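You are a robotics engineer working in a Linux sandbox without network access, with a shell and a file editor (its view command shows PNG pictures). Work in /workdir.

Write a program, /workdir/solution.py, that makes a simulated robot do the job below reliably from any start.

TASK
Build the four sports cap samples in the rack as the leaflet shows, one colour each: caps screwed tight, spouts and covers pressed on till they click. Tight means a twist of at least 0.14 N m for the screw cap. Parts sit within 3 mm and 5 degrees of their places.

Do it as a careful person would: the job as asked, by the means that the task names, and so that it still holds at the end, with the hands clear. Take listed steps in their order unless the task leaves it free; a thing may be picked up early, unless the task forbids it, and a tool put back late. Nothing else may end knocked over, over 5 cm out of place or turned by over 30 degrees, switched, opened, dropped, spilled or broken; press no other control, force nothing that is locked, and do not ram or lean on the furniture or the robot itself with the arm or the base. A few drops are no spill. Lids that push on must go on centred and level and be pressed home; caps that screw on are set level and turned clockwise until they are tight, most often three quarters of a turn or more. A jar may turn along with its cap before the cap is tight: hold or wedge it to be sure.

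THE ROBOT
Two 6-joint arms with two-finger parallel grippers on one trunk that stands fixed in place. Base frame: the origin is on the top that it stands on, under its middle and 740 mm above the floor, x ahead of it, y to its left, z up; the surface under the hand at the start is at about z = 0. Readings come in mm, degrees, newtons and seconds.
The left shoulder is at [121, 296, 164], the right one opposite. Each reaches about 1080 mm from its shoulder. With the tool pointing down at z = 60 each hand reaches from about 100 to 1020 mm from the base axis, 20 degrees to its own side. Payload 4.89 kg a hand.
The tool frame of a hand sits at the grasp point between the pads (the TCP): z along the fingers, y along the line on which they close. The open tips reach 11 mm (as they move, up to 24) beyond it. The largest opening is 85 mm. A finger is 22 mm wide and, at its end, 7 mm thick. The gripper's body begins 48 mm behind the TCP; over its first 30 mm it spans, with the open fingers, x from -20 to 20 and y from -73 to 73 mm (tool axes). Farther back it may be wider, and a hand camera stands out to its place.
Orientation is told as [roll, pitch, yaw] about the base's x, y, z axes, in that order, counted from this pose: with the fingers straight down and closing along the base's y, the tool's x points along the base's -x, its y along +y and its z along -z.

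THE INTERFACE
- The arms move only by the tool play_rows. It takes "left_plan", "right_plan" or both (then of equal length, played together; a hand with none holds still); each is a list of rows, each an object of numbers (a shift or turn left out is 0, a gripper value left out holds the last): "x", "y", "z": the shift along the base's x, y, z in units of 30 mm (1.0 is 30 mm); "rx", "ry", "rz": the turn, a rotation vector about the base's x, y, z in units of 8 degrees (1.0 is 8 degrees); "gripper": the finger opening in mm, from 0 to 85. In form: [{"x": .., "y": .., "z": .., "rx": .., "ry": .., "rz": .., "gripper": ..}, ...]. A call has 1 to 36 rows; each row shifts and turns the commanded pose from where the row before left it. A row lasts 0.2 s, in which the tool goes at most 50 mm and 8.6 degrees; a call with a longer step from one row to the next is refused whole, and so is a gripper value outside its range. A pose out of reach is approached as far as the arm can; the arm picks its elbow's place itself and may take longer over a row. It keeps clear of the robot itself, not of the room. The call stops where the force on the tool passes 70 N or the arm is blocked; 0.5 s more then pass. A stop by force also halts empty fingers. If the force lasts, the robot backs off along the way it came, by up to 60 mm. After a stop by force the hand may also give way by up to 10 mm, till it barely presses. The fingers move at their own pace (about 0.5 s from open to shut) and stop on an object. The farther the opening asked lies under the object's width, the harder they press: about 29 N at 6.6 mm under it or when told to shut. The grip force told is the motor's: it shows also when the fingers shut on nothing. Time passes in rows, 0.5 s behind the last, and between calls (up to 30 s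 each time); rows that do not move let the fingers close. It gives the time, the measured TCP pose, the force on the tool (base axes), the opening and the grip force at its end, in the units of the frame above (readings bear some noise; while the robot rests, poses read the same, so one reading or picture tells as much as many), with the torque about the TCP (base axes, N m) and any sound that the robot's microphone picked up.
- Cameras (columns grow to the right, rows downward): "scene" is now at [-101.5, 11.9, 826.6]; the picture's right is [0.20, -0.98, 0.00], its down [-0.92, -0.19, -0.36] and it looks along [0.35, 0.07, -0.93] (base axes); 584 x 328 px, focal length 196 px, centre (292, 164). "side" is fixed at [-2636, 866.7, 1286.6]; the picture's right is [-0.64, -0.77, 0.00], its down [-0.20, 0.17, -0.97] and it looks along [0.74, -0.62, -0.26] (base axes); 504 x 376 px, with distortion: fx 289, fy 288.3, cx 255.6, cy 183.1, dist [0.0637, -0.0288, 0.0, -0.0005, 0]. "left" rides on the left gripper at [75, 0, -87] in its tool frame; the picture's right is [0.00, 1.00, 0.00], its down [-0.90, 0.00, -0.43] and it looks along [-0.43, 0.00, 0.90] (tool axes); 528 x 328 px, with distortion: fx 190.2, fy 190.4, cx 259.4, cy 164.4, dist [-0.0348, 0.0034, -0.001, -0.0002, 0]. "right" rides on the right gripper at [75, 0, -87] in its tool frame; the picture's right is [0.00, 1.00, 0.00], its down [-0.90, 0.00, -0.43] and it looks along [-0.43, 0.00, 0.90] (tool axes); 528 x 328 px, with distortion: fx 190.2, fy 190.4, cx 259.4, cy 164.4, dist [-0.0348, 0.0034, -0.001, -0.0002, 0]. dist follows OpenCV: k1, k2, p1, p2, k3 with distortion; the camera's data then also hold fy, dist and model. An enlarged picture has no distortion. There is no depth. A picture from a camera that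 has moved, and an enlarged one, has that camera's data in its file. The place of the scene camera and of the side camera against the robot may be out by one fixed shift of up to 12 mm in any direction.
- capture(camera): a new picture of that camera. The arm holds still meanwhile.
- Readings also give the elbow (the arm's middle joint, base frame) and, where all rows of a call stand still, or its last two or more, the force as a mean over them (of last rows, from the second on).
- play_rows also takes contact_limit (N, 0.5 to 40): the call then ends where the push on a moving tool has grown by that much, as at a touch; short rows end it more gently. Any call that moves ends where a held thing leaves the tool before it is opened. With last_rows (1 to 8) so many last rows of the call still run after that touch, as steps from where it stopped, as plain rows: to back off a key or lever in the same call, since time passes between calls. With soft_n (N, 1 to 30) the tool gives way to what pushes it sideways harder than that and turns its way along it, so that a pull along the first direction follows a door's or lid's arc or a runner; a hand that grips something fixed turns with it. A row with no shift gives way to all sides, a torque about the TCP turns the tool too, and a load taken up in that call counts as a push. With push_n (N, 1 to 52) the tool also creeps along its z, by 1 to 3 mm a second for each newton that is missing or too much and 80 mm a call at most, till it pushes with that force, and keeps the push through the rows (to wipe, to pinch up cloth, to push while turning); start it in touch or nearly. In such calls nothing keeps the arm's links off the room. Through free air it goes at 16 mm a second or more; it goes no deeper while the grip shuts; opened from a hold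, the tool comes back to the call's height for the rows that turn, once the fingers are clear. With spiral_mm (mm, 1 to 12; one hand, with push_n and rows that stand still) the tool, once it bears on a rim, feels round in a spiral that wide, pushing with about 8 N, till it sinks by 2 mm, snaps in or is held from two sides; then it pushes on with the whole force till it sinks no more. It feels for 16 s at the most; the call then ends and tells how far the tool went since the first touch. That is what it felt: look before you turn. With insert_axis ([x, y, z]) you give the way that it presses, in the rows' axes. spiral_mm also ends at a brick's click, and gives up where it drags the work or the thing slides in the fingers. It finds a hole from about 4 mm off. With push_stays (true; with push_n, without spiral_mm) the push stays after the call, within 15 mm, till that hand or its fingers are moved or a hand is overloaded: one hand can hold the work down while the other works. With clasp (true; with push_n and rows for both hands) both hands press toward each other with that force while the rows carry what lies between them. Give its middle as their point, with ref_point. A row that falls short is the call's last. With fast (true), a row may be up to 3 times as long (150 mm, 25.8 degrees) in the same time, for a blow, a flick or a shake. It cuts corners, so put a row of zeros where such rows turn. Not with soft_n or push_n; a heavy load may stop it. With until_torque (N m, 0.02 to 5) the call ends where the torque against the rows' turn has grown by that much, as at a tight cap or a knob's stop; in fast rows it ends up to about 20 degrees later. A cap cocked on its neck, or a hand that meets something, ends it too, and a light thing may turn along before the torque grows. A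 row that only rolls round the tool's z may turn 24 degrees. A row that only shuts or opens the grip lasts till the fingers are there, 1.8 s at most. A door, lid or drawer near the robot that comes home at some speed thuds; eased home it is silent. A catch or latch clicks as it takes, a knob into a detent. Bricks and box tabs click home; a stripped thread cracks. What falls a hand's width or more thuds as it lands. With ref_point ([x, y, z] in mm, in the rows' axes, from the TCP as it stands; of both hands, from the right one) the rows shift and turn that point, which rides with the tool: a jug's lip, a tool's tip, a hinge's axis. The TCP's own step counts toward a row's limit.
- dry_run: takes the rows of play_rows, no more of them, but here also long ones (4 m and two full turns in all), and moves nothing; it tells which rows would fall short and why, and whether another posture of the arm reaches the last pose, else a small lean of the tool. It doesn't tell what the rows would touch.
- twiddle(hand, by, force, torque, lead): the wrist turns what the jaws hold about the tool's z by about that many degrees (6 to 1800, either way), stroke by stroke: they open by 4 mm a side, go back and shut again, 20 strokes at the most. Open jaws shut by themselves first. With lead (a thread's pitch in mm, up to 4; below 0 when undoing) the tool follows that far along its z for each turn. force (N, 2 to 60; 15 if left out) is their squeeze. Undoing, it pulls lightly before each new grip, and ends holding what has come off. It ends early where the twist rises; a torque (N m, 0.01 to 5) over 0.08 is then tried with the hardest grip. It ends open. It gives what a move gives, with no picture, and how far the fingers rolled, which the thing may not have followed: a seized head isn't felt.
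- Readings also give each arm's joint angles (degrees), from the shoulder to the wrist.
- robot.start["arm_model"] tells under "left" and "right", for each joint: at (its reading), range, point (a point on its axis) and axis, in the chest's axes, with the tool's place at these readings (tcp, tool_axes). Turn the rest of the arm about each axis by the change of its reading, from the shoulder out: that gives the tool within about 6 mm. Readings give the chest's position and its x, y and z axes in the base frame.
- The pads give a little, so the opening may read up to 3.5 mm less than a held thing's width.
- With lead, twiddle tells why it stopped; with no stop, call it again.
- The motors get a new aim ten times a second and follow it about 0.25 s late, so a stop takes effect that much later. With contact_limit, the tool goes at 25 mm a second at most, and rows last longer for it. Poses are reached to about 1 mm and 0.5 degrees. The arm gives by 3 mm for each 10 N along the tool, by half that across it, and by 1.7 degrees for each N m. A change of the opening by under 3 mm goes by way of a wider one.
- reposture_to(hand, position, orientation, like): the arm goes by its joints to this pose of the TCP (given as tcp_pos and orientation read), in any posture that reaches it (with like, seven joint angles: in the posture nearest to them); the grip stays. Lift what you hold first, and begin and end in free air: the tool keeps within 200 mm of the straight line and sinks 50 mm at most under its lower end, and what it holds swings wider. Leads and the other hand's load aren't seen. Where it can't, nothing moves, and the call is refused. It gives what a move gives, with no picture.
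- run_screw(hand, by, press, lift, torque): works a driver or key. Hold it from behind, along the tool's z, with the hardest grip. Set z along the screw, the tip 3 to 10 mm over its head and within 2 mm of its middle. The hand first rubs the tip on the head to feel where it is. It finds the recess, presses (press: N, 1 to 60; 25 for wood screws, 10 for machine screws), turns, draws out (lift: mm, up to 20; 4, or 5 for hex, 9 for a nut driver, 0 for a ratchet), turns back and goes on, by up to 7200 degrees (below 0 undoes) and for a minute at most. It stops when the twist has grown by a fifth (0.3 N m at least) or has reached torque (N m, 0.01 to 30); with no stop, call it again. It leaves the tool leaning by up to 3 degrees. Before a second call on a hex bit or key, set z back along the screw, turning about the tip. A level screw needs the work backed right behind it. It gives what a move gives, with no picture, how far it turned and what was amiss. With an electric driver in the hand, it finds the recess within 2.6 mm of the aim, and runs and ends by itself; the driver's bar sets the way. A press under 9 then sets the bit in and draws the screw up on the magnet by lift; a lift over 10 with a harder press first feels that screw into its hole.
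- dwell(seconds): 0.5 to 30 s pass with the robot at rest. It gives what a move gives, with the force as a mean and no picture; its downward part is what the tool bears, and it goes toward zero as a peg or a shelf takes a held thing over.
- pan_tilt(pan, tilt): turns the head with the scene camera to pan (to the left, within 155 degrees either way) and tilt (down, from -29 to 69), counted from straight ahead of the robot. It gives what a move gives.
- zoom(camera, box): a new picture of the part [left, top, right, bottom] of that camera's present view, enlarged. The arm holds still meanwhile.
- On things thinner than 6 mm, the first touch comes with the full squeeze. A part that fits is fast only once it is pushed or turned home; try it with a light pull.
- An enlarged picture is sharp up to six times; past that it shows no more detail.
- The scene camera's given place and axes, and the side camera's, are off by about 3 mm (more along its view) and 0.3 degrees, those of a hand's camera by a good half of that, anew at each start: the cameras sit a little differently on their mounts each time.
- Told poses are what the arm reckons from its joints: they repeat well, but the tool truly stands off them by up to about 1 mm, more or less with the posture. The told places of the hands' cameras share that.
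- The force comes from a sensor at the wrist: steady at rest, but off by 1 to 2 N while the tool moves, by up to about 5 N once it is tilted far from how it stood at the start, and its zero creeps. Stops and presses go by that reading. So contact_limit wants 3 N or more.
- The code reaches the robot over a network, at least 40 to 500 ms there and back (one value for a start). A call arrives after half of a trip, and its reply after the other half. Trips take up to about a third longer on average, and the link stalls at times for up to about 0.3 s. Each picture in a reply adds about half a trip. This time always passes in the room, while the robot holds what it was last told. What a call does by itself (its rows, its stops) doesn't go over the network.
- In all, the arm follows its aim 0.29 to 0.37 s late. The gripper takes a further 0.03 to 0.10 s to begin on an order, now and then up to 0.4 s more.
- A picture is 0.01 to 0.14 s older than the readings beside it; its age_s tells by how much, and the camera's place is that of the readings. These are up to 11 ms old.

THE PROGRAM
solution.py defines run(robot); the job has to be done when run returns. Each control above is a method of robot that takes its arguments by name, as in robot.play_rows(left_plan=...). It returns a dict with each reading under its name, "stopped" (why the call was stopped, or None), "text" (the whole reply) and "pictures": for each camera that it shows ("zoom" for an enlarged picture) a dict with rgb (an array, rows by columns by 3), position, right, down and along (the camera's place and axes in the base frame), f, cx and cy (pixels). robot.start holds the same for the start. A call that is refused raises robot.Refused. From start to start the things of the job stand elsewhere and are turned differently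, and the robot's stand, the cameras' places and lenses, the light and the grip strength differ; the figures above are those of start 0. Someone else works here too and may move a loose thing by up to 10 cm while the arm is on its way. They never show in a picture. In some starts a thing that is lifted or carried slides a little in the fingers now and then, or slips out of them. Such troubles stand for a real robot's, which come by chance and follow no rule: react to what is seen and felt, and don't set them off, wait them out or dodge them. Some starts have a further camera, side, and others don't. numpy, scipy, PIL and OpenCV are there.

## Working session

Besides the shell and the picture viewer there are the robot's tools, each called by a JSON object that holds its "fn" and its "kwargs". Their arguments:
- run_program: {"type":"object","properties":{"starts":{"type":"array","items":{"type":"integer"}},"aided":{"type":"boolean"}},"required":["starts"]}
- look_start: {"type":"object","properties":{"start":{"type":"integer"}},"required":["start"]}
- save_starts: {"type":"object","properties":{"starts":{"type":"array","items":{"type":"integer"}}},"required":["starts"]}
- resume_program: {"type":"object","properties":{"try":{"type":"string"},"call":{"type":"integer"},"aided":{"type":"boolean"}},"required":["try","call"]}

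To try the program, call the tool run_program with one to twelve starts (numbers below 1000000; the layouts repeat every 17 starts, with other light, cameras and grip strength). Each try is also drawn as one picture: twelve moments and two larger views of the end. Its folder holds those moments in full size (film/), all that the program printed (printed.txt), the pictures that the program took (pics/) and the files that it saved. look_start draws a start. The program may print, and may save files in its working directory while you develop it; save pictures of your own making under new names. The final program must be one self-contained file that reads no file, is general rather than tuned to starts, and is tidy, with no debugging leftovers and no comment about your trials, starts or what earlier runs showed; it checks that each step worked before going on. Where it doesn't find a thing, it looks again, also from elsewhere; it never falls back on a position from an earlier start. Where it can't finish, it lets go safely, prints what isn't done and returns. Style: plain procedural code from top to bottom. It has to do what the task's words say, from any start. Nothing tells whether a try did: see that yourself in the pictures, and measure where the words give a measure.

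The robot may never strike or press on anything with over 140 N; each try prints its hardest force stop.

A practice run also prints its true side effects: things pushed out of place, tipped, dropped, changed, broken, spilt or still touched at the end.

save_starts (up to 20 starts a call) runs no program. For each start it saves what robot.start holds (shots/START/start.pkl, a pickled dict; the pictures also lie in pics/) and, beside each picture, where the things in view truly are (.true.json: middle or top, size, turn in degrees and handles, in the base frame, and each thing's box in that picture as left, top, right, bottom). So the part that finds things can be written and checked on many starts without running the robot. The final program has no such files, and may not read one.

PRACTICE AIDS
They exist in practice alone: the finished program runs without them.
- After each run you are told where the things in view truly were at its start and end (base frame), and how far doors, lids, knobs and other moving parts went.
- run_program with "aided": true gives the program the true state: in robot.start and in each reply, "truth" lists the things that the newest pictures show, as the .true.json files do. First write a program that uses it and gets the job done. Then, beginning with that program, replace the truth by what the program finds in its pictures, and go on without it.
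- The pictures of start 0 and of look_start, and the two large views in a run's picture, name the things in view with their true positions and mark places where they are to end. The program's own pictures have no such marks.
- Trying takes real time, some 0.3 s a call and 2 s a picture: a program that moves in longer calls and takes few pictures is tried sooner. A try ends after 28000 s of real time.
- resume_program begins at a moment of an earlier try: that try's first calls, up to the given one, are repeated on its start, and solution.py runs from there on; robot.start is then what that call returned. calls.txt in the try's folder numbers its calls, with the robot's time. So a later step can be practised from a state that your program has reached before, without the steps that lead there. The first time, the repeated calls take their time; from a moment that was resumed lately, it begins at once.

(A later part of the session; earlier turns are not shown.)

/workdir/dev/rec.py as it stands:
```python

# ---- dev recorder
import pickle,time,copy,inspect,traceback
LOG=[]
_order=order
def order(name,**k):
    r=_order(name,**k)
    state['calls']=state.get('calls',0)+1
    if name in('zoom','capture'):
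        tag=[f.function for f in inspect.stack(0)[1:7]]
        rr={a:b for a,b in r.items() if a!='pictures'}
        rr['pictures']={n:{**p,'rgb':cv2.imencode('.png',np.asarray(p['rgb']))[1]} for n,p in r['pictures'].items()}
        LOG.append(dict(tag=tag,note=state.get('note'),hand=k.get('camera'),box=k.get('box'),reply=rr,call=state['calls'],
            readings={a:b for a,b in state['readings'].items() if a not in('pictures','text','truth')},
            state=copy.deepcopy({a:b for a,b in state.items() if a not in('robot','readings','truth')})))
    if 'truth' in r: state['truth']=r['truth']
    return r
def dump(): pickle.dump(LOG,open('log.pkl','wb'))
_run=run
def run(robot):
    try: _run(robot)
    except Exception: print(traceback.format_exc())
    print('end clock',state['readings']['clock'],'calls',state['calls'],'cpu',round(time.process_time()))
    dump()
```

View /workdir/runs/027_start1/film.png

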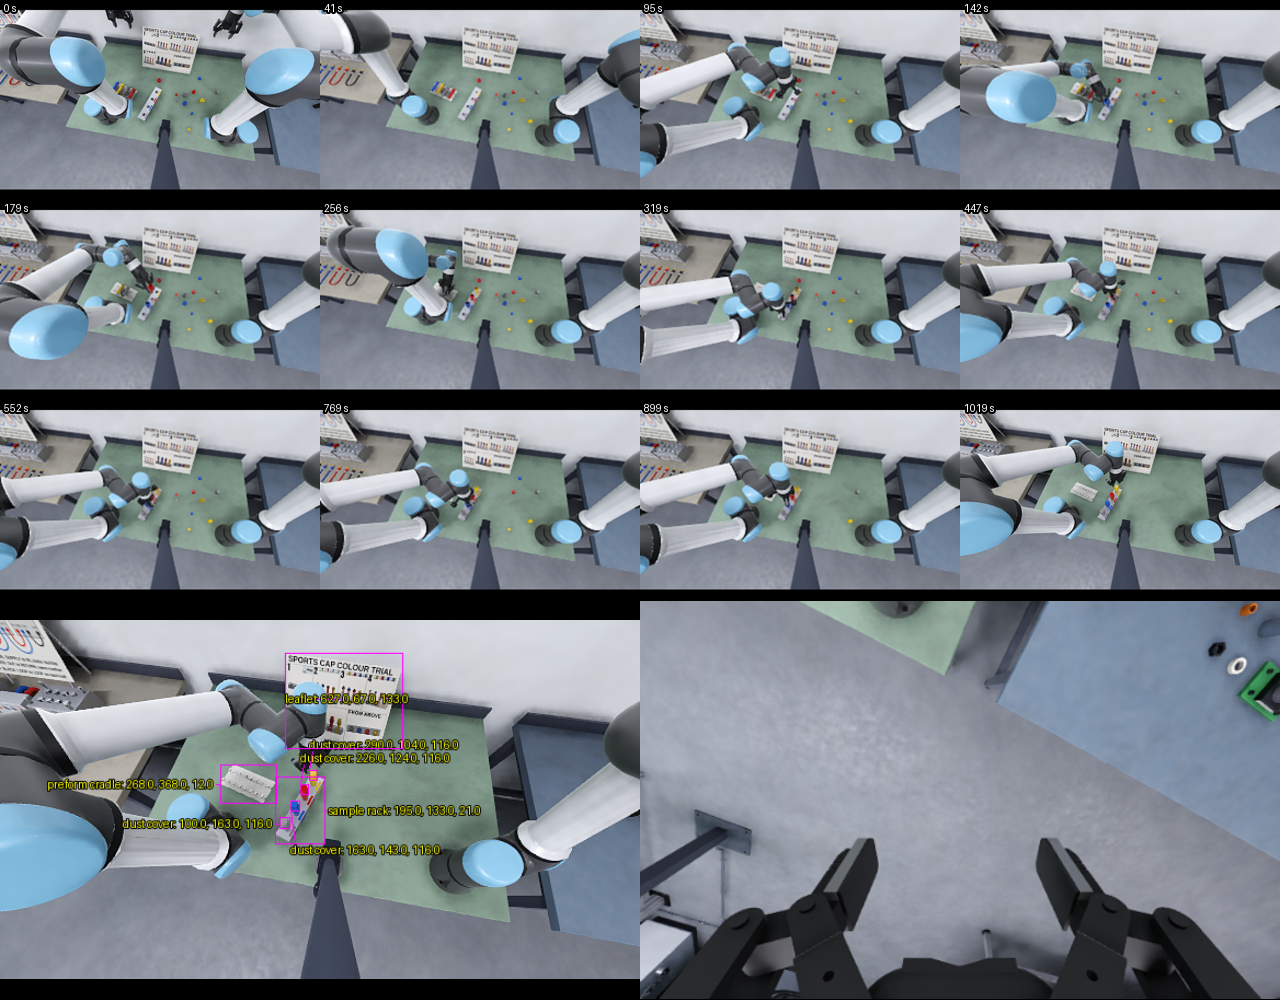

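```bash
cd /workdir && ls && cat build.sh && wc -l src/*.py && cat src/00_head.py src/10_arm.py src/20_motion.py
```

```text
build.sh
dev
mont.py
pics
runs
shots
solution.py
src
start0
#!/bin/bash
# ./build.sh dev [extra.py] | final
cd /workdir
python3 - "$@" <<'P'
import sys,glob,re
parts=[open(f).read().rstrip()+'\n' for f in sorted(glob.glob('src/*.py'))]
s='\n\n'.join(parts)
if sys.argv[1]=='final':
    s=''.join(l for l in s.splitlines(True) if not l.rstrip().endswith('#DEV'))
else:
    s+=open('dev/rec.py').read()
    for f in sys.argv[2:]: s+='\n'+open(f).read()
open('solution.py','w').write(s); compile(s,'solution.py','exec'); print(len(s.splitlines()),'lines')
P
   71 src/00_head.py
  183 src/10_arm.py
  205 src/20_motion.py
  199 src/30_picture.py
   97 src/35_world.py
  209 src/40_find.py
  134 src/45_look.py
  176 src/50_carry.py
  253 src/60_build.py
 1527 total
"""Build the four sports cap samples in the rack: preforms, then screw caps, spouts and dust covers.

Everything is found with the hand cameras. Lengths are in mm, angles in degrees, in the robot's base frame.
"""
import cv2
import numpy as np
from scipy import ndimage
from scipy.spatial.transform import Rotation

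# The robot. Capsules are (end, end, radius), boxes are (centre, axes, half size).
UP = np.array([0.0, 0.0, 1.0])
FINGERS_DOWN = np.diag([-1.0, 1.0, -1.0])
HANDS = ("right", "left")
ARM_BASE = np.array([60.0, -420.0, 164.0])
MIRROR = {"right": np.ones(3), "left": np.array([1.0, -1.0, 1.0])}
CLOCKWISE = {"right": 1, "left": -1}
JOINT_LOW = np.array([-170.0, -95, 2, -66, -170, -175])
JOINT_HIGH = np.array([170.0, 112, 164, 273, 170, 175])
JOINT_SWEEP = np.array([1, 1, 1, 0.6, 0.6, 0.3])
WRIST_BEND = 12
ARM_MARGIN = 35
PARKED = np.array([[-155.0, -15, 68, 53, 90, 0], [155.0, -15, 68, 53, 90, 0]])
MAST = [((0, 0, 0), (0, 0, 50), 55), ((-100, 0, 110), (40, 0, 110), 35),
        ((0, 0, 120), (-150, 0, 740), 25), ((-130, 0, 740), (-110, 0, 840), 60)]
BENCH = (np.array([330.0, 0, 0]), np.eye(3), np.array([430.0, 640, 10]))
WALL = (np.array([1250.0, 0, 0]), np.eye(3), np.array([500.0, 3000, 3000]))

# Hand places (x, y, yaw) from which the cameras see the whole bench past the arms, and a second set.
SURVEYS = ([("right", 400, -400, -90), ("right", 500, 150, 0), ("right", 150, 50, 0), ("right", 300, 150, 90),
            ("left", 300, -250, -90), ("left", 350, 450, 90)],
           [("left", 400, 350, 90), ("left", 150, -100, 0), ("right", 300, 300, 120), ("right", 300, -100, 90),
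            ("right", 500, -150, 0), ("right", 350, -500, -90)])
SURVEY_HEIGHT = 400
SURVEY_BOX = (115, 0, 405, 180)
TRAVEL_FLOOR = 135

# The parts as (height, radius) outlines of solids of revolution, and the circles that show as edges on them.
KINDS = ("preform", "cap", "spout", "cover")
PROFILE = {"preform": [(0, 0), (0.9, 4.4), (3.4, 8.1), (7.1, 10.6), (11.5, 11.5), (74, 11.5), (74, 16.5),
                       (76, 16.5), (76, 12.5), (79, 12.5), (79, 13.7), (93, 13.7)],
           "cap": [(0, 16.75), (17.8, 16.75), (19, 15.65), (19, 6), (33, 6), (34, 5.1)],
           "spout": [(0, 8.8), (10, 8.8), (10, 8), (12, 8), (12, 9.5), (17.4, 9.5), (18, 9.05)],
           "cover": [(0, 14), (21.5, 13), (24, 11.5)]}
RIMS = {"preform": [(74, 16.5), (76, 16.5), (93, 13.7), (93, 10.9)],
        "cap": [(0, 16.75), (0, 14.2), (19, 15.65), (34, 5.1), (34, 3.85)],
        "spout": [(0, 8.8), (0, 6.2), (18, 9.05), (18, 2.75)],
        "cover": [(0, 14), (0, 12.8), (24, 11.5)]}
SEAT = {"preform": 8.0, "cap": 85.0, "spout": 104.0, "cover": 104.0}
GRIP_HEIGHT = {"preform": 41.5, "cap": 12.0, "spout": 10.0, "cover": 13.0}
GRIP_WIDTH = {"preform": 23.0, "cap": 33.5, "spout": 19.0, "cover": 27.5}
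PITCH = 3.0
TIGHT = 0.17

# The rack, the cradle in which the preforms lie, and the leaflet. PIVOT is the height about which a sample rocks.
PIVOT = 31.0
RACK_SIZE = np.array([270.0, 56.0, 42.0])
HOLES = (-99.0, -33.0, 33.0, 99.0)
HOLE_RADIUS = 12.0
TAG_SIZE = np.array([40.0, 9.0, 42.0])
TAG_SIDE = -21.0
CRADLE_SIZE = np.array([200.0, 100.0, 4.0])
CRADLE_HEIGHT = 24.0
SLOTS = (-75.0, -25.0, 25.0, 75.0)
LEAFLET_SIZE = np.array([100.0, 420.0, 300.0])
LEAFLET_LEAN = 27

# Colours as log red and log blue over green, counted from the bench's own colour.
SHADES = {"bench": (0, 0), "grey": (0.1, 0.085), "blue": (-0.08, 0.5), "red": (0.6, 0.13), "yellow": (0.22, -0.4)}
COLOURS = tuple(SHADES)[1:]

state = {}
# ---------------------------------------------------------------- arm geometry

def rot(axis, degrees):
    return Rotation.from_rotvec(np.radians(degrees) * unit(axis)).as_matrix()


def unit(v):
    v = np.asarray(v, float)
    return v / np.maximum(np.linalg.norm(v, axis=-1, keepdims=True), 1e-9)


def heading(degrees):
    return np.array([np.cos(np.radians(degrees)), np.sin(np.radians(degrees)), 0.0])


def azimuth(v):
    return float(np.degrees(np.arctan2(v[1], v[0])))


def tool_axes(yaw, tilt=0.0):
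    """Fingers down, then leaned by tilt toward the heading yaw."""
    return rot(UP, yaw) @ rot([0, 1, 0], -tilt) @ FINGERS_DOWN


def forward(hand, joints):
    """Joint centres and tool pose for rows of six joint angles. The left arm mirrors the right one."""
    a = np.radians(np.atleast_2d(joints)).T
    u = np.stack([np.cos(a[0]), np.sin(a[0]), 0 * a[0]], 1)
    v = np.cross(UP, u)

    def in_plane(angle):
        return np.sin(angle)[:, None] * u + np.cos(angle)[:, None] * UP

    pitch = a[1] + a[2] - a[3] + np.pi / 2
    f = {"base": ARM_BASE + 0 * u, "v": v, "w": in_plane(pitch)}
    f["shoulder"] = f["base"] + 138 * v
    f["elbow_out"] = f["shoulder"] + 425 * in_plane(a[1])
    f["elbow"] = f["elbow_out"] - 131 * v
    f["wrist1"] = f["elbow"] + 392 * in_plane(a[1] + a[2])
    f["wrist2"] = f["wrist1"] + 127 * v
    f["wrist3"] = f["wrist2"] + 100 * f["w"]
    f["z"] = in_plane(pitch + np.pi / 2) * np.sin(a[4])[:, None] + v * np.cos(a[4])[:, None]
    f["x"] = -f["w"] * np.cos(a[5])[:, None] - np.cross(f["z"], f["w"]) * np.sin(a[5])[:, None]
    f["tcp"] = f["wrist3"] + 242 * f["z"]
    f = {name: value * MIRROR[hand] for name, value in f.items()}
    f["axes"] = np.stack([f["x"], np.cross(f["z"], f["x"]), f["z"]], 2)
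    return f


def inverse(hand, tcp, axes, wrist):
    """Joint angles for tool poses, with the wrist bent to one side (+1) or the other (-1); nan if out of reach."""
    axes = np.reshape(axes, (-1, 3, 3))
    centre = np.atleast_2d(tcp) * MIRROR[hand] - 242 * axes[:, :, 2] * MIRROR[hand] - ARM_BASE
    z = axes[:, :, 2] * MIRROR[hand] + 0 * centre
    x = axes[:, :, 0] * MIRROR[hand] + 0 * centre
    with np.errstate(invalid="ignore", divide="ignore"):
        pan = np.arctan2(centre[:, 1], centre[:, 0]) - np.arcsin(134 / np.hypot(centre[:, 0], centre[:, 1]))
        u = np.stack([np.cos(pan), np.sin(pan), 0 * pan], 1)
        v = np.cross(UP, u)
        bend = wrist * np.arccos(np.clip((z * v).sum(1), -1, 1))
        w = np.cross((z - v * np.cos(bend)[:, None]) / np.sin(bend)[:, None], v)
        out, high = ((centre - 100 * w) * u).sum(1), (centre - 100 * w)[:, 2]
        elbow = np.arccos((out ** 2 + high ** 2 - 425 ** 2 - 392 ** 2) / (2 * 425 * 392))
        lift = np.arctan2(out, high) - np.arctan2(392 * np.sin(elbow), 425 + 392 * np.cos(elbow))
        pitch = lift + elbow + np.pi / 2 - np.arctan2((w * u).sum(1), w[:, 2])
        roll = np.arctan2(-(np.cross(z, w) * x).sum(1), -(w * x).sum(1))
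        bend[np.abs(bend) < np.radians(WRIST_BEND + 1)] = np.nan
        middle = (JOINT_LOW + JOINT_HIGH) / 2
        return (np.degrees(np.stack([pan, lift, elbow, pitch, bend, roll], 1)) - middle + 180) % 360 - 180 + middle


def finger_reach(opening):
    """How far the finger tips stand beyond the TCP."""
    return 24.3 - 13 * (min(max(opening, 0), 85) / 85) ** 2.6


def hand_capsules(opening):
    """The gripper as (end, end, radius) in tool axes."""
    y, z = opening / 2, finger_reach(opening)
    knuckle = -63 - 0.3 * opening
    parts = [((0, -24, -85), (0, 24, -85), 22), ((0, 0, -68), (0, 0, -68), 21),
             ((81, 0, -100), (81, 0, -100), 19), ((45, 0, -118), (62, 0, -110), 9),
             ((-42, 0, -97), (-42, 0, -108), 19)]
    for side in (-1, 1):
        parts.append(((0, side * (y + 25), z - 48), (0, side * 62, knuckle), 11))
        parts.append(((0, side * (y + 12), z - 44), (0, side * (y + 12), z - 44), 13))
        for x in (-1, 1):
            parts.append(((5 * x, side * (y + 6), z - 6), (5 * x, side * (y + 6), z - 36), 6.5))
            parts.append(((12 * x, side * (y + 8), z - 58), (12 * x, side * 14, -78), 7))
    return parts


def link_capsules(f):
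    """The arm's links as (end, end, radius), from the column to the gripper's body."""
    return [(f["base"] - 140 * UP, f["base"] + 20 * UP, 62),
            (f["shoulder"] - 100 * f["v"], f["shoulder"] + 20 * f["v"], 60),
            (0.9 * f["shoulder"] + 0.1 * f["elbow_out"], f["elbow_out"], 50),
            (f["elbow"] + 10 * f["v"], f["elbow"] + 140 * f["v"], 57),
            (f["elbow"], f["wrist1"], 40),
            (f["wrist1"] - 20 * f["v"], f["wrist1"] + 120 * f["v"], 40),
            (f["wrist2"] - 10 * f["w"], f["wrist2"] + 110 * f["w"], 40),
            (f["wrist3"] - 20 * f["z"], f["tcp"] - 178 * f["z"], 40),
            (f["tcp"] - 160 * f["z"], f["tcp"] - 118 * f["z"], 40)]


def arm_capsules(hand, joints, opening):
    """Links and gripper of one arm in one posture, in the base frame."""
    f = forward(hand, joints)
    tcp, axes = f["tcp"][0], f["axes"][0]
    return ([(a[0], b[0], r) for a, b, r in link_capsules(f)]
            + [(tcp + axes @ a, tcp + axes @ b, r) for a, b, r in hand_capsules(opening)])


def beads(capsules):
    """Capsules as strings of spheres: centres, radii and the capsule that each one belongs to."""
    centres, radii, owner = [], [], []
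    for i, (a, b, r) in enumerate(capsules):
        a, b = np.asarray(a, float), np.asarray(b, float)
        length = np.nanmax(np.r_[np.linalg.norm(np.atleast_2d(b - a), axis=1), 0])
        for t in np.linspace(0, 1, int(np.ceil(length / (1.1 * r))) + 1):
            centres.append(a + t * (b - a))
            radii.append(r)
            owner.append(i)
    return np.stack(centres, -2), np.array(radii, float), np.array(owner)


def capsule_gaps(points, capsules):
    """Distance from each point to each capsule's surface."""
    a, b, r = (np.array(column, np.float32) for column in zip(*capsules))
    p = points.reshape(-1, 3).astype(np.float32)
    d = b - a
    dd = (d * d).sum(1) + 1e-6
    along = p @ d.T - (a * d).sum(1)
    t = np.clip(along / dd, 0, 1)
    square = (p * p).sum(1)[:, None] - 2 * (p @ a.T) + (a * a).sum(1) - t * (2 * along - t * dd)
    return (np.sqrt(np.maximum(square, 0)) - r).reshape(points.shape[:-1] + (len(r),))


def box_gap(points, box):
    centre, axes, half = box
    d = np.abs((points - centre) @ axes) - half
    return np.linalg.norm(np.maximum(d, 0), axis=-1) + np.minimum(d.max(-1), 0)


def clearance(hand, joints, opening, scene, load=()):
    """The least room, in mm, that the arm and its load have in each posture; below 0 it may not stand there."""
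    joints = np.atleast_2d(joints)
    room = np.full(len(joints), -99.0)
    with np.errstate(invalid="ignore"):
        valid = ((joints > JOINT_LOW + 3) & (joints < JOINT_HIGH - 3)).all(1)
    for first in range(0, valid.sum(), 150):
        rows = np.flatnonzero(valid)[first:first + 150]
        f = forward(hand, joints[rows])
        links = link_capsules(f)
        link_centres, link_radii, link_owner = beads(links[1:])
        local, hand_radii, _ = beads(hand_capsules(opening) + list(load))
        centres = np.concatenate([link_centres, f["tcp"][:, None] + local @ f["axes"].transpose(0, 2, 1)], 1)
        radii = np.r_[link_radii, hand_radii]
        owner = np.r_[link_owner + 1, np.full(len(hand_radii), len(links))]
        is_link = owner < len(links) - 1

        gap = centres[..., 2] - scene["floor"] * (owner >= 4)
        gap = np.minimum(gap, capsule_gaps(centres, scene["capsules"]).min(-1))
        for box in scene["boxes"]:
            gap = np.minimum(gap, box_gap(centres, box))
        # The shoulder's place is known best, so it may pass closer than the other links.
        gap = np.where(owner == 1, 4 * (gap - radii), gap - radii - 6 * is_link)
        if scene["arm"]:
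            other = capsule_gaps(centres, scene["arm"])
            gap = np.minimum(gap, other[..., :len(links) - 1].min(-1) - radii - ARM_MARGIN)
            gap = np.minimum(gap, other[..., len(links) - 1:].min(-1) - radii - ARM_MARGIN * is_link)

        # The controller refuses postures that bring the wrist or the hand near the arm's own shoulder.
        outer = owner >= 5
        own = np.full((len(rows), outer.sum()), 999.0)
        for a, b, r in links[:3]:
            d = (b - a)[:, None]
            rel = centres[:, outer] - a[:, None]
            t = np.clip((rel * d).sum(2) / (d * d).sum(2), 0, 1)
            own = np.minimum(own, np.linalg.norm(rel - t[..., None] * d, axis=2) - r)
        own = (own - radii[outer] - np.where(is_link[outer], 43, 36)).min(1)
        room[rows] = np.where(own < 0, np.minimum(own, gap.min(1)), np.minimum(gap.min(1), 16 + 2 * own))
    return room
# ---------------------------------------------------------------- moving the arms

class Trouble(Exception):
    """A step did not go as planned."""


class RackMoved(Trouble):
    """The rack is not where it was."""


def order(name, **arguments):
    """Call the robot and keep its newest readings."""
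    reply = getattr(state["robot"], name)(**arguments)
    if "left_tcp_pos" in reply:
        state["readings"] = reply
    return reply


def reading(hand, name):
    return np.array(state["readings"][f"{hand}_{name}"], float)


def joints_of(hand):
    return np.delete(reading(hand, "joint angles"), 2)


def opening_of(hand):
    return float(reading(hand, "opening"))


def pose_of(hand):
    turn = Rotation.from_euler("xyz", reading(hand, "orientation"), degrees=True).as_matrix()
    return reading(hand, "tcp_pos"), turn @ FINGERS_DOWN


def aim_of(hand):
    """The commanded pose, from which the next row starts."""
    return state["aim"].get(hand) or pose_of(hand)


def other(hand):
    return "left" if hand == "right" else "right"


def turn_between(axes_from, axes_to):
    return np.degrees(Rotation.from_matrix(axes_to @ axes_from.T).as_rotvec())


def follow(hand, poses, grip=None, **options):
    """Play one row for each pose. Gives the reason why the arm stopped early, or None."""
    rows, last = [], aim_of(hand)
    for pose in poses:
        step = np.r_[(pose[0] - last[0]) / 30, turn_between(last[1], pose[1]) / 8]
        rows.append(dict(zip(("x", "y", "z", "rx", "ry", "rz"), map(float, step))))
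        last = pose
    if grip is not None:
        rows[0]["gripper"] = float(grip)
    for first in range(0, len(rows), 36):
        reply = order("play_rows", **{f"{hand}_plan": rows[first:first + 36]}, **options)
        state["sounds"] += str(reply.get("heard", ""))
        stop = reply["stopped"] or next((key for key in reply if "out of reach" in key), None)
        if stop:
            state["aim"][hand] = None
            return stop
    state["aim"][hand] = None if "push_n" in options else last
    return None


def line(start, tcp, axes, step=30.0, turn=7.0):
    """Evenly spaced poses along a straight move."""
    shift, twist = tcp - start[0], turn_between(start[1], axes)
    count = max(1, int(np.ceil(max(np.linalg.norm(shift) / step, np.linalg.norm(twist) / turn))))
    return [(start[0] + shift * t, Rotation.from_rotvec(twist * t, degrees=True).as_matrix() @ start[1])
            for t in np.arange(1, count + 1) / count]


def slide(hand, tcp, axes=None, step=30.0, rest=0, **options):
    """A straight move, then some rows at rest. Gives the reason why the arm stopped early, or None."""
    start = aim_of(hand)
    poses = line(start, np.asarray(tcp, float), start[1] if axes is None else axes, step)
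    return follow(hand, poses + poses[-1:] * rest, **options)


def must(stop):
    if stop:
        raise Trouble(stop)


def settle_at(hand, tcp, axes):
    """Go to a nearby pose and trim away what the joints' friction leaves over."""
    must(slide(hand, tcp, axes, step=10, rest=2))
    for _ in range(2):
        at, turned = pose_of(hand)
        if np.linalg.norm((tcp - at)[:2]) < 0.5:
            break
        aim = aim_of(hand)
        twist = Rotation.from_rotvec(0.5 * turn_between(turned, axes), degrees=True).as_matrix()
        must(slide(hand, aim[0] + 0.7 * (tcp - at), twist @ aim[1], rest=2))


def set_grip(hand, opening):
    order("play_rows", **{f"{hand}_plan": [{"gripper": float(opening)}]})
    return opening_of(hand)


def between(a, b, step=2.5):
    count = max(1, int(np.ceil(np.abs((b - a) * JOINT_SWEEP).max() / step)))
    return a + (b - a) * (np.arange(1, count + 1) / count)[:, None]


def find_path(hand, start, goal, opening, scene, load):
    """Corners of a clear joint path: two random trees grown toward each other, then pulled straight."""
    ends = np.array([start, goal])
    room_at_ends = clearance(hand, ends, opening, scene, load)
    crossing = start[4] * goal[4] < 0

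    def free_part(a, b):
        points = between(a, b)
        from_ends = np.linalg.norm((points[:, None] - ends) * JOINT_SWEEP, axis=2)
        need = np.minimum((room_at_ends - 2 + 0.4 * from_ends).min(1), 12)
        good = clearance(hand, points, opening, scene, load) >= need
        if not crossing:
            good &= np.abs(points[:, 4]) > min(WRIST_BEND, abs(start[4]) - 1)
        return points[:len(points) if good.all() else int(np.argmin(good))], good.all()

    def is_free(a, b):
        return free_part(a, b)[1]

    def grow(tree, target):
        nodes, parents = tree
        near = int(np.argmin(np.linalg.norm((np.array(nodes) - target) * JOINT_SWEEP, axis=1)))
        points, arrived = free_part(nodes[near], target)
        for point in list(points[:-1][::-6][::-1]) + [target] * int(arrived):
            nodes.append(point)
            parents.append(near)
            near = len(nodes) - 1
        return arrived

    def branch(tree):
        path, i = [], len(tree[0]) - 1
        while i >= 0:
            path.append(tree[0][i])
            i = tree[1][i]
        return path

    if is_free(start, goal):
        return [start, goal]
    random = np.random.default_rng(1)
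    trees = [([start], [-1]), ([goal], [-1])]
    for attempt in range(2500):
        mine, theirs = trees[attempt % 2], trees[1 - attempt % 2]
        around = start + (goal - start) * random.uniform() if attempt % 4 < 2 else random.choice(mine[0])
        target = around + random.normal(size=6) * min(12 + attempt / 12, 45)
        target[1:3] -= random.uniform(0, 25, 2)
        size = len(mine[0])
        grow(mine, np.clip(target, JOINT_LOW + 5, JOINT_HIGH - 5))
        if len(mine[0]) > size and grow(theirs, mine[0][-1]):
            break
    else:
        raise Trouble(f"no clear way for the {hand} arm")
    path = branch(trees[0])[::-1] + branch(trees[1])[1:]
    corners, i = [start], 0
    while i < len(path) - 1:
        i = next((j for j in range(len(path) - 1, i + 1, -1) if is_free(path[i], path[j])), i + 1)
        corners.append(path[i])
    return corners


def travel(hand, goal, grip=None):
    """Move an arm to a posture along a clear path."""
    start = joints_of(hand)
    if np.linalg.norm(aim_of(hand)[0] - pose_of(hand)[0]) > 1.5:
        state["aim"][hand] = None
    opening = opening_of(hand) if grip is None else max(grip, opening_of(hand))
    corners = find_path(hand, start, goal, opening, scene_for(hand, state["floor"]), load_of(hand))
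    points = []
    for a, b in zip(corners, corners[1:]):
        f = forward(hand, between(a, b, 1.0))
        shift = np.linalg.norm(np.diff(f["tcp"], axis=0), axis=1).max(initial=0)
        twist = np.linalg.norm(np.diff(f["axes"], axis=0), axis=(1, 2)).max(initial=0) * 40.6
        count = int(np.ceil(len(f["tcp"]) * max(shift / 44, twist / 8, 0.11)))
        points += [a + (b - a) * t for t in np.arange(1, count + 1) / count] + [b]
    poses = []
    for i, point in enumerate(points):
        f = forward(hand, point)
        pose = f["tcp"][0], f["axes"][0]
        before = points[i - 1] if i else start
        if start[4] * goal[4] < 0 and (min(abs(point[4]), abs(before[4])) < WRIST_BEND - 3):
            # Rows cannot steer the wrist through its stretched posture; the joints are moved directly there.
            if poses:
                must(follow(hand, poses, grip))
                poses = []
            if abs(point[4]) >= WRIST_BEND - 3:
                angles = Rotation.from_matrix(pose[1] @ FINGERS_DOWN).as_euler("xyz", degrees=True)
                state["aim"][hand] = None
                try:
                    must(order("reposture_to", hand=hand, position=pose[0].tolist(), orientation=angles.tolist(),
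                               like=np.insert(point, 2, 0.0).tolist())["stopped"])
                except state["robot"].Refused as refusal:
                    raise Trouble(str(refusal))
        else:
            poses += line(poses[-1] if poses else aim_of(hand), *pose, step=48, turn=8.5)
    must(follow(hand, poses + poses[-1:], grip))
    if np.abs(joints_of(hand) - goal).max() > 6:
        raise Trouble(f"the {hand} arm is not in the planned posture")
```

```bash
cd /workdir && cat src/30_picture.py src/35_world.py
```

```text
# ---------------------------------------------------------------- pictures and edge fitting

def camera_at(tcp, axes, mount):
    """Place and axes (right, down, along) of a hand camera; mount holds its place and turn in tool axes."""
    return tcp + axes @ mount[:3], axes @ Rotation.from_rotvec(mount[3:], degrees=True).as_matrix()


def prepare(hand, reply):
    """A picture with its camera, a colour label for each pixel and the image gradients."""
    rgb = np.asarray(reply["rgb"], np.float32)
    picture = {"hand": hand, "tool": pose_of(hand), "f": reply["f"], "size": np.array(rgb.shape[1::-1]),
               "centre": np.array([reply["cx"], reply["cy"]]) - 0.5}
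    picture["eye"], picture["axes"] = camera_at(*picture["tool"], state["mount"][hand])
    robot = MAST + [part for h in HANDS for part in arm_capsules(h, joints_of(h), opening_of(h))]
    centres, radii, _ = beads(robot)
    apart = np.linalg.norm(centres - picture["eye"], axis=1) > radii + 22
    picture["robot"] = centres[apart], radii[apart]

    smooth = cv2.GaussianBlur(rgb, (0, 0), 0.9)
    logs = np.log(smooth + 12)
    chroma = logs[..., [0, 2]] - logs[..., [1]]
    greenish = (np.abs(chroma.sum(2) + 0.33) < 0.18) & (np.abs(chroma[..., 0] - chroma[..., 1]) < 0.45)
    chroma -= np.median(chroma[greenish], axis=0) if greenish.mean() > 0.02 else (-0.15, -0.14)
    shades = np.array(list(SHADES.values()), np.float32)
    picture["label"] = ((chroma[:, :, None] - shades) ** 2).sum(3).argmin(2)
    picture["light"] = smooth.mean(2)

    scale = cv2.blur(picture["light"], (9, 9))[..., None] + 40
    gx, gy = (cv2.Sobel(smooth, cv2.CV_32F, *way) / 8 / scale for way in ((1, 0), (0, 1)))
    picture["slopes"] = np.dstack([(gx * gx).sum(2), 2 * (gx * gy).sum(2), (gy * gy).sum(2)])
    return picture


def project(picture, points):
    seen = (np.asarray(points, float) - picture["eye"]) @ picture["axes"]
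    return picture["centre"] + picture["f"] * seen[..., :2] / np.maximum(seen[..., 2:], 1.0)


def at_height(picture, pixels, z):
    flat = (np.asarray(pixels, float) - picture["centre"]) / picture["f"]
    rays = flat @ picture["axes"][:, :2].T + picture["axes"][:, 2]
    return picture["eye"] + rays * (z - picture["eye"][2]) / rays[..., 2:]


def in_frame(picture, pixels, border=2):
    return ((pixels > border) & (pixels < picture["size"] - 1 - border)).all(-1)


def sample(image, pixels):
    """The image's values at the pixels nearest to these places."""
    index = np.clip(np.rint(pixels), 0, np.array(image.shape[1::-1]) - 1).astype(int)
    return image[index[..., 1], index[..., 0]]


def hidden(eye, points, spheres):
    """Which points lie behind one of the spheres (centres, radii), seen from the eye."""
    rays = (points - eye).astype(np.float32)
    reach = np.linalg.norm(rays, axis=1, keepdims=True)
    centres = (spheres[0] - eye).astype(np.float32)
    along = (rays / reach) @ centres.T
    nearest = np.clip(along, 0, reach)
    return ((centres ** 2).sum(1) - nearest * (2 * along - nearest) < spheres[1] ** 2).any(1)


def frame_of(axis, toward):
    first = np.cross(np.cross(axis, toward), axis)
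    first = unit(first if np.linalg.norm(first) > 1e-6 else np.cross(axis, [0.6, 0.8, 0.1]))
    return first, np.cross(axis, first)


def circle(centre, first, second, radius, count):
    """Points on a circle and its direction at each of them."""
    angles = np.linspace(0, 2 * np.pi, count, endpoint=False)[:, None]
    return (centre + radius * (np.cos(angles) * first + np.sin(angles) * second),
            np.cos(angles) * second - np.sin(angles) * first)


def stroke(a, b, count):
    return a + (b - a) * (np.arange(count)[:, None] + 0.5) / count, np.tile(unit(b - a), (count, 1))


def is_inside(kind, foot, axis, points, shrink=0.0):
    heights, radii = np.array(PROFILE[kind], float).T
    height = (points - foot) @ axis
    radius = np.linalg.norm(points - foot - height[..., None] * axis, axis=-1)
    limit = np.interp(height, heights + 1e-3 * np.arange(len(heights)), radii, left=0, right=0)
    return (radius < limit - shrink) & (height < heights[-1] - shrink) & (height > shrink)


def part_edges(kind, foot, axis, eye):
    """A part's rims and side contours as points, directions and whether the part leaves them in sight."""
    first, second = frame_of(axis, eye - foot)
    pieces = [circle(foot + height * axis, first, second, radius, int(16 + 2.5 * radius))
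              for height, radius in RIMS[kind]]
    real = [np.ones(len(points), bool) for points, _ in pieces]
    away, above = (eye - foot) @ first, (eye - foot) @ axis
    for (h0, r0), (h1, r1) in zip(PROFILE[kind], PROFILE[kind][1:]):
        for side in (-1, 1) if h1 > h0 else ():
            cosine = (r0 + (above - h0) * (r1 - r0) / (h1 - h0)) / max(away, 1e-3)
            turn = side * np.arccos(np.clip(cosine, -1, 1))
            out = np.cos(turn) * first + np.sin(turn) * second
            count = int(np.ceil(np.hypot(h1 - h0, r1 - r0) / 1.7))
            pieces.append(stroke(foot + h0 * axis + r0 * out, foot + h1 * axis + r1 * out, count))
            real.append(np.full(count, abs(cosine) < 0.97))
    points, directions = (np.concatenate(column) for column in zip(*pieces))
    rays = points[:, None] + unit(eye - points)[:, None] * (1.2 * 1.4 ** np.arange(13))[:, None]
    return points, directions, np.concatenate(real) & ~is_inside(kind, foot, axis, rays, 0.1).any(1)


def on_rack(rack, x, y=0.0, z=0.0):
    """A point given in the rack's own axes; rack is (x, y, yaw)."""
    return np.array([rack[0], rack[1], z]) + x * heading(rack[2]) + y * heading(rack[2] + 90)


def joined(pieces):
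    points, directions = (np.concatenate(column) for column in zip(*pieces))
    return points, directions, np.ones(len(points), bool)


def rectangle(place, x, y, size):
    corners = [on_rack(place, x + size[0] * a / 2, y + size[1] * b / 2, size[2])
               for a, b in ((-1, -1), (1, -1), (1, 1), (-1, 1), (-1, -1))]
    return [stroke(a, b, int(3 + size[i % 2] / 5)) for i, (a, b) in enumerate(zip(corners, corners[1:]))]


def outline_edges(place, size):
    return joined(rectangle(place, 0, 0, size))


def rack_edges(rack):
    """The outline of the rack's top, its holes and its tags."""
    pieces = rectangle(rack, 0, 0, RACK_SIZE)
    for x in HOLES:
        pieces += rectangle(rack, x, TAG_SIDE, TAG_SIZE)
        pieces.append(circle(on_rack(rack, x, 0, RACK_SIZE[2]), heading(rack[2]), heading(rack[2] + 90), HOLE_RADIUS, 28))
    return joined(pieces)


def edge_strength(picture, pixels, normals):
    """How strongly the picture changes across edges with these normals."""
    weights = np.stack([normals[:, 0] ** 2, normals[:, 0] * normals[:, 1], normals[:, 1] ** 2], 1)
    grid = pixels.astype(np.float32)
    slopes = cv2.remap(picture["slopes"], grid[..., 0], grid[..., 1], cv2.INTER_LINEAR)
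    return np.sqrt(np.maximum((slopes * weights).sum(2), 0))


def linearise(model, values, spread):
    """For each picture: the model's visible edge pixels, their normals and how they move with each value."""
    views = model(values)
    moved = [model(values + 0.01 * step) for step in np.diag(spread)]
    for i, (picture, points, directions, visible) in enumerate(views):
        pixels = project(picture, points)
        visible = visible & in_frame(picture, pixels, 4) & ~hidden(picture["eye"], points, picture["robot"])
        if visible.any():
            along = unit(project(picture, points + 0.1 * directions) - pixels)
            shifts = np.stack([project(*view[i][:2]) - pixels for view in moved], 1) / 0.01
            yield picture, pixels[visible], along[visible] @ [[0, 1], [-1, 0]], shifts[visible]


def fit_edges(model, guess, spread, search=0):
    """Fit values so that the model's edges lie on those in the pictures.

    model(values) gives (picture, points, directions, visible) for each picture. The first `search` values
    are looked for all over their spread. Gives the values and the share of the edge points that were met.
    """
    guess, spread = np.array(guess, float), np.array(spread, float)
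    values = guess.copy()
    if search:
        steps = np.linspace(-1, 1, {1: 61, 2: 45}.get(search, 17))
        trials = np.stack(np.meshgrid(*[steps] * search), -1).reshape(-1, search)
        votes = np.zeros(len(trials))
        for picture, pixels, normals, shifts in linearise(model, values, spread):
            strength = edge_strength(picture, pixels + np.einsum("tv,pvx->tpx", trials, shifts[:, :search]), normals)
            votes += (strength / (strength + 0.03)).sum(1)
        values[:search] += trials[np.argmax(votes)] * spread[:search]
    met = 0.0
    for window in (4.0, 3.0, 2.0, 1.5, 1.5):
        offsets = np.linspace(-window - 1, window + 1, int(8 * window + 9))
        rows, errors, weights = [], [], []
        for picture, pixels, normals, shifts in linearise(model, values, spread):
            strength = edge_strength(picture, pixels + offsets[:, None, None] * normals, normals)
            strength = ndimage.gaussian_filter1d(strength, 1.6, axis=0, mode="nearest")
            peaks = (strength[1:-1] >= strength[:-2]) & (strength[1:-1] > strength[2:])
            best = 1 + np.argmax(peaks * strength[1:-1] * np.exp(-0.5 * (offsets[1:-1, None] / window) ** 2), 0)
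            before, peak, after = (strength[best + k, np.arange(len(best))] for k in (-1, 0, 1))
            errors.append(offsets[best] + 0.125 * (after - before) / np.maximum(2 * peak - before - after, 1e-6))
            weights.append(peaks.any(0) * np.clip(peak / 0.012 - 0.5, 0, 1))
            rows.append(np.einsum("pvx,px->pv", shifts, normals))
        if sum(map(len, rows)) < 12:
            return guess, 0.0
        rows, errors, weights = np.concatenate(rows), np.concatenate(errors), np.concatenate(weights)
        step = np.zeros(len(values))
        for width in (1.5 * window, window, 0.7 * window):
            trust = weights * np.maximum(1 - ((errors - rows @ step) / width) ** 2, 0) ** 2
            step = np.linalg.solve((rows.T * trust) @ rows + np.eye(len(values)),
                                   (rows.T * trust) @ errors + (guess - values) / spread)
        values += step * spread
        met = float(np.mean(weights * (np.abs(errors - rows @ step) < 0.9)))
    return values, met
# ---------------------------------------------------------------- what stands where

def length_of(kind):
    return PROFILE[kind][-1][0]


def radius_of(kind):
    return max(radius for _, radius in PROFILE[kind])


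def part_capsules(kind, foot, axis):
    spans = {"preform": [(11.5, 75, 11.5), (76, 81, 17.5)], "cap": [(9.5, 9.5, 19), (22, 30, 7)],
             "spout": [(9, 9, 12.5)], "cover": [(12, 12, 17.5)]}
    return [(foot + low * axis, foot + high * axis, radius) for low, high, radius in spans[kind]]


def box_at(place, size):
    """The box of a thing that stands on the bench at place (x, y, yaw)."""
    return np.array([place[0], place[1], size[2] / 2]), rot(UP, place[2]), np.array(size) / 2


def hole_of(colour, z):
    return on_rack(state["rack"], state["holes"][colour], 0.0, z)


def sample_capsules(skip=()):
    return [capsule for colour, kind in state["built"] if colour not in skip
            for capsule in part_capsules(kind, hole_of(colour, SEAT[kind]), UP)]


def load_of(hand):
    """The part in this hand as capsules in tool axes."""
    held = state["held"]
    return part_capsules(held["kind"], held["foot"], held["axis"]) if held and held["hand"] == hand else []


def scene_for(hand, floor, skip=(), parked=False):
    """All that an arm has to keep clear of, but for the boxes, samples and parts named in skip."""
    loose = [capsule for key, pose in state["loose"].items() if key not in skip
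             for capsule in part_capsules(key[1], *pose)]
    return {"floor": floor, "capsules": MAST + loose + sample_capsules(skip),
            "boxes": [WALL] + [box for name, box in state["boxes"].items() if name not in skip],
            "arm": arm_capsules(other(hand), parking(other(hand)) if parked else joints_of(other(hand)), 85)}


def can_swing_to(hand, angles):
    """Whether the shoulder can swing to these angles without passing through a sample."""
    pans = np.arange(-170.0, 171, 2)
    f = forward(hand, np.outer(pans, [1, 0, 0, 0, 0, 0]))
    blocked = pans[capsule_gaps(f["shoulder"] + 20 * f["v"], MAST + sample_capsules()).min(1) < 63.2]
    now = joints_of(hand)[0]
    return (angles > blocked[blocked < now].max(initial=-180)) & (angles < blocked[blocked > now].min(initial=180))


def parking(hand):
    return PARKED[int(joints_of(hand)[0] > 140 or not can_swing_to(hand, PARKED[0, 0]))]


def is_parked(hand):
    return np.abs(joints_of(hand) - parking(hand)).max() < 7


def go_to(hand, posture, grip=None):
    """Park the other arm, then move this one."""
    if not is_parked(other(hand)):
        travel(other(hand), parking(other(hand)))
    travel(hand, posture, grip)


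def choose(hand, axes, stops, opening, skip=(), load=(), costs=0.0):
    """The best of several ways to visit a place, as (effort, its number, its first posture), or None.

    Each way has its tool axes and the places that the tool passes.
    """
    scene, now, best = scene_for(hand, -10, skip, parked=True), joints_of(hand), None
    for wrist in (1, -1):
        joints = np.stack([inverse(hand, stop, axes, wrist) for stop in np.swapaxes(stops, 0, 1)], 1)
        room = clearance(hand, joints.reshape(-1, 6), opening, scene, load).reshape(len(axes), -1).min(1)
        smooth = np.abs(np.diff(joints, axis=1)).max((1, 2), initial=0) < 35
        effort = (costs + np.abs((joints[:, 0] - now) * JOINT_SWEEP).max(1) + 15 * np.maximum(14 - room, 0)
                  + 70 * (wrist < 0) + 50 * (wrist * now[4] < 0) + 3 * np.maximum(35 - np.abs(joints[:, 0, 4]), 0))
        effort = np.where(smooth & (room > 2) & can_swing_to(hand, joints[:, 0, 0]), effort, np.inf)
        i = int(np.argmin(effort))
        if effort[i] < (best[0] if best else np.inf):
            best = effort[i], i, joints[i, 0]
    return best


def hover_height(axes, load=()):
    """The height of the TCP at which the hand and its load clear all that stands on the bench."""
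    centres, radii, _ = beads(hand_capsules(20) + list(load))
    return TRAVEL_FLOOR + 10 - (axes[..., 2, :] @ centres.T - radii).min(-1)


def raise_hand(hand):
    tcp, axes = aim_of(hand)
    must(slide(hand, [tcp[0], tcp[1], max(tcp[2], hover_height(axes, load_of(hand)))]))
```

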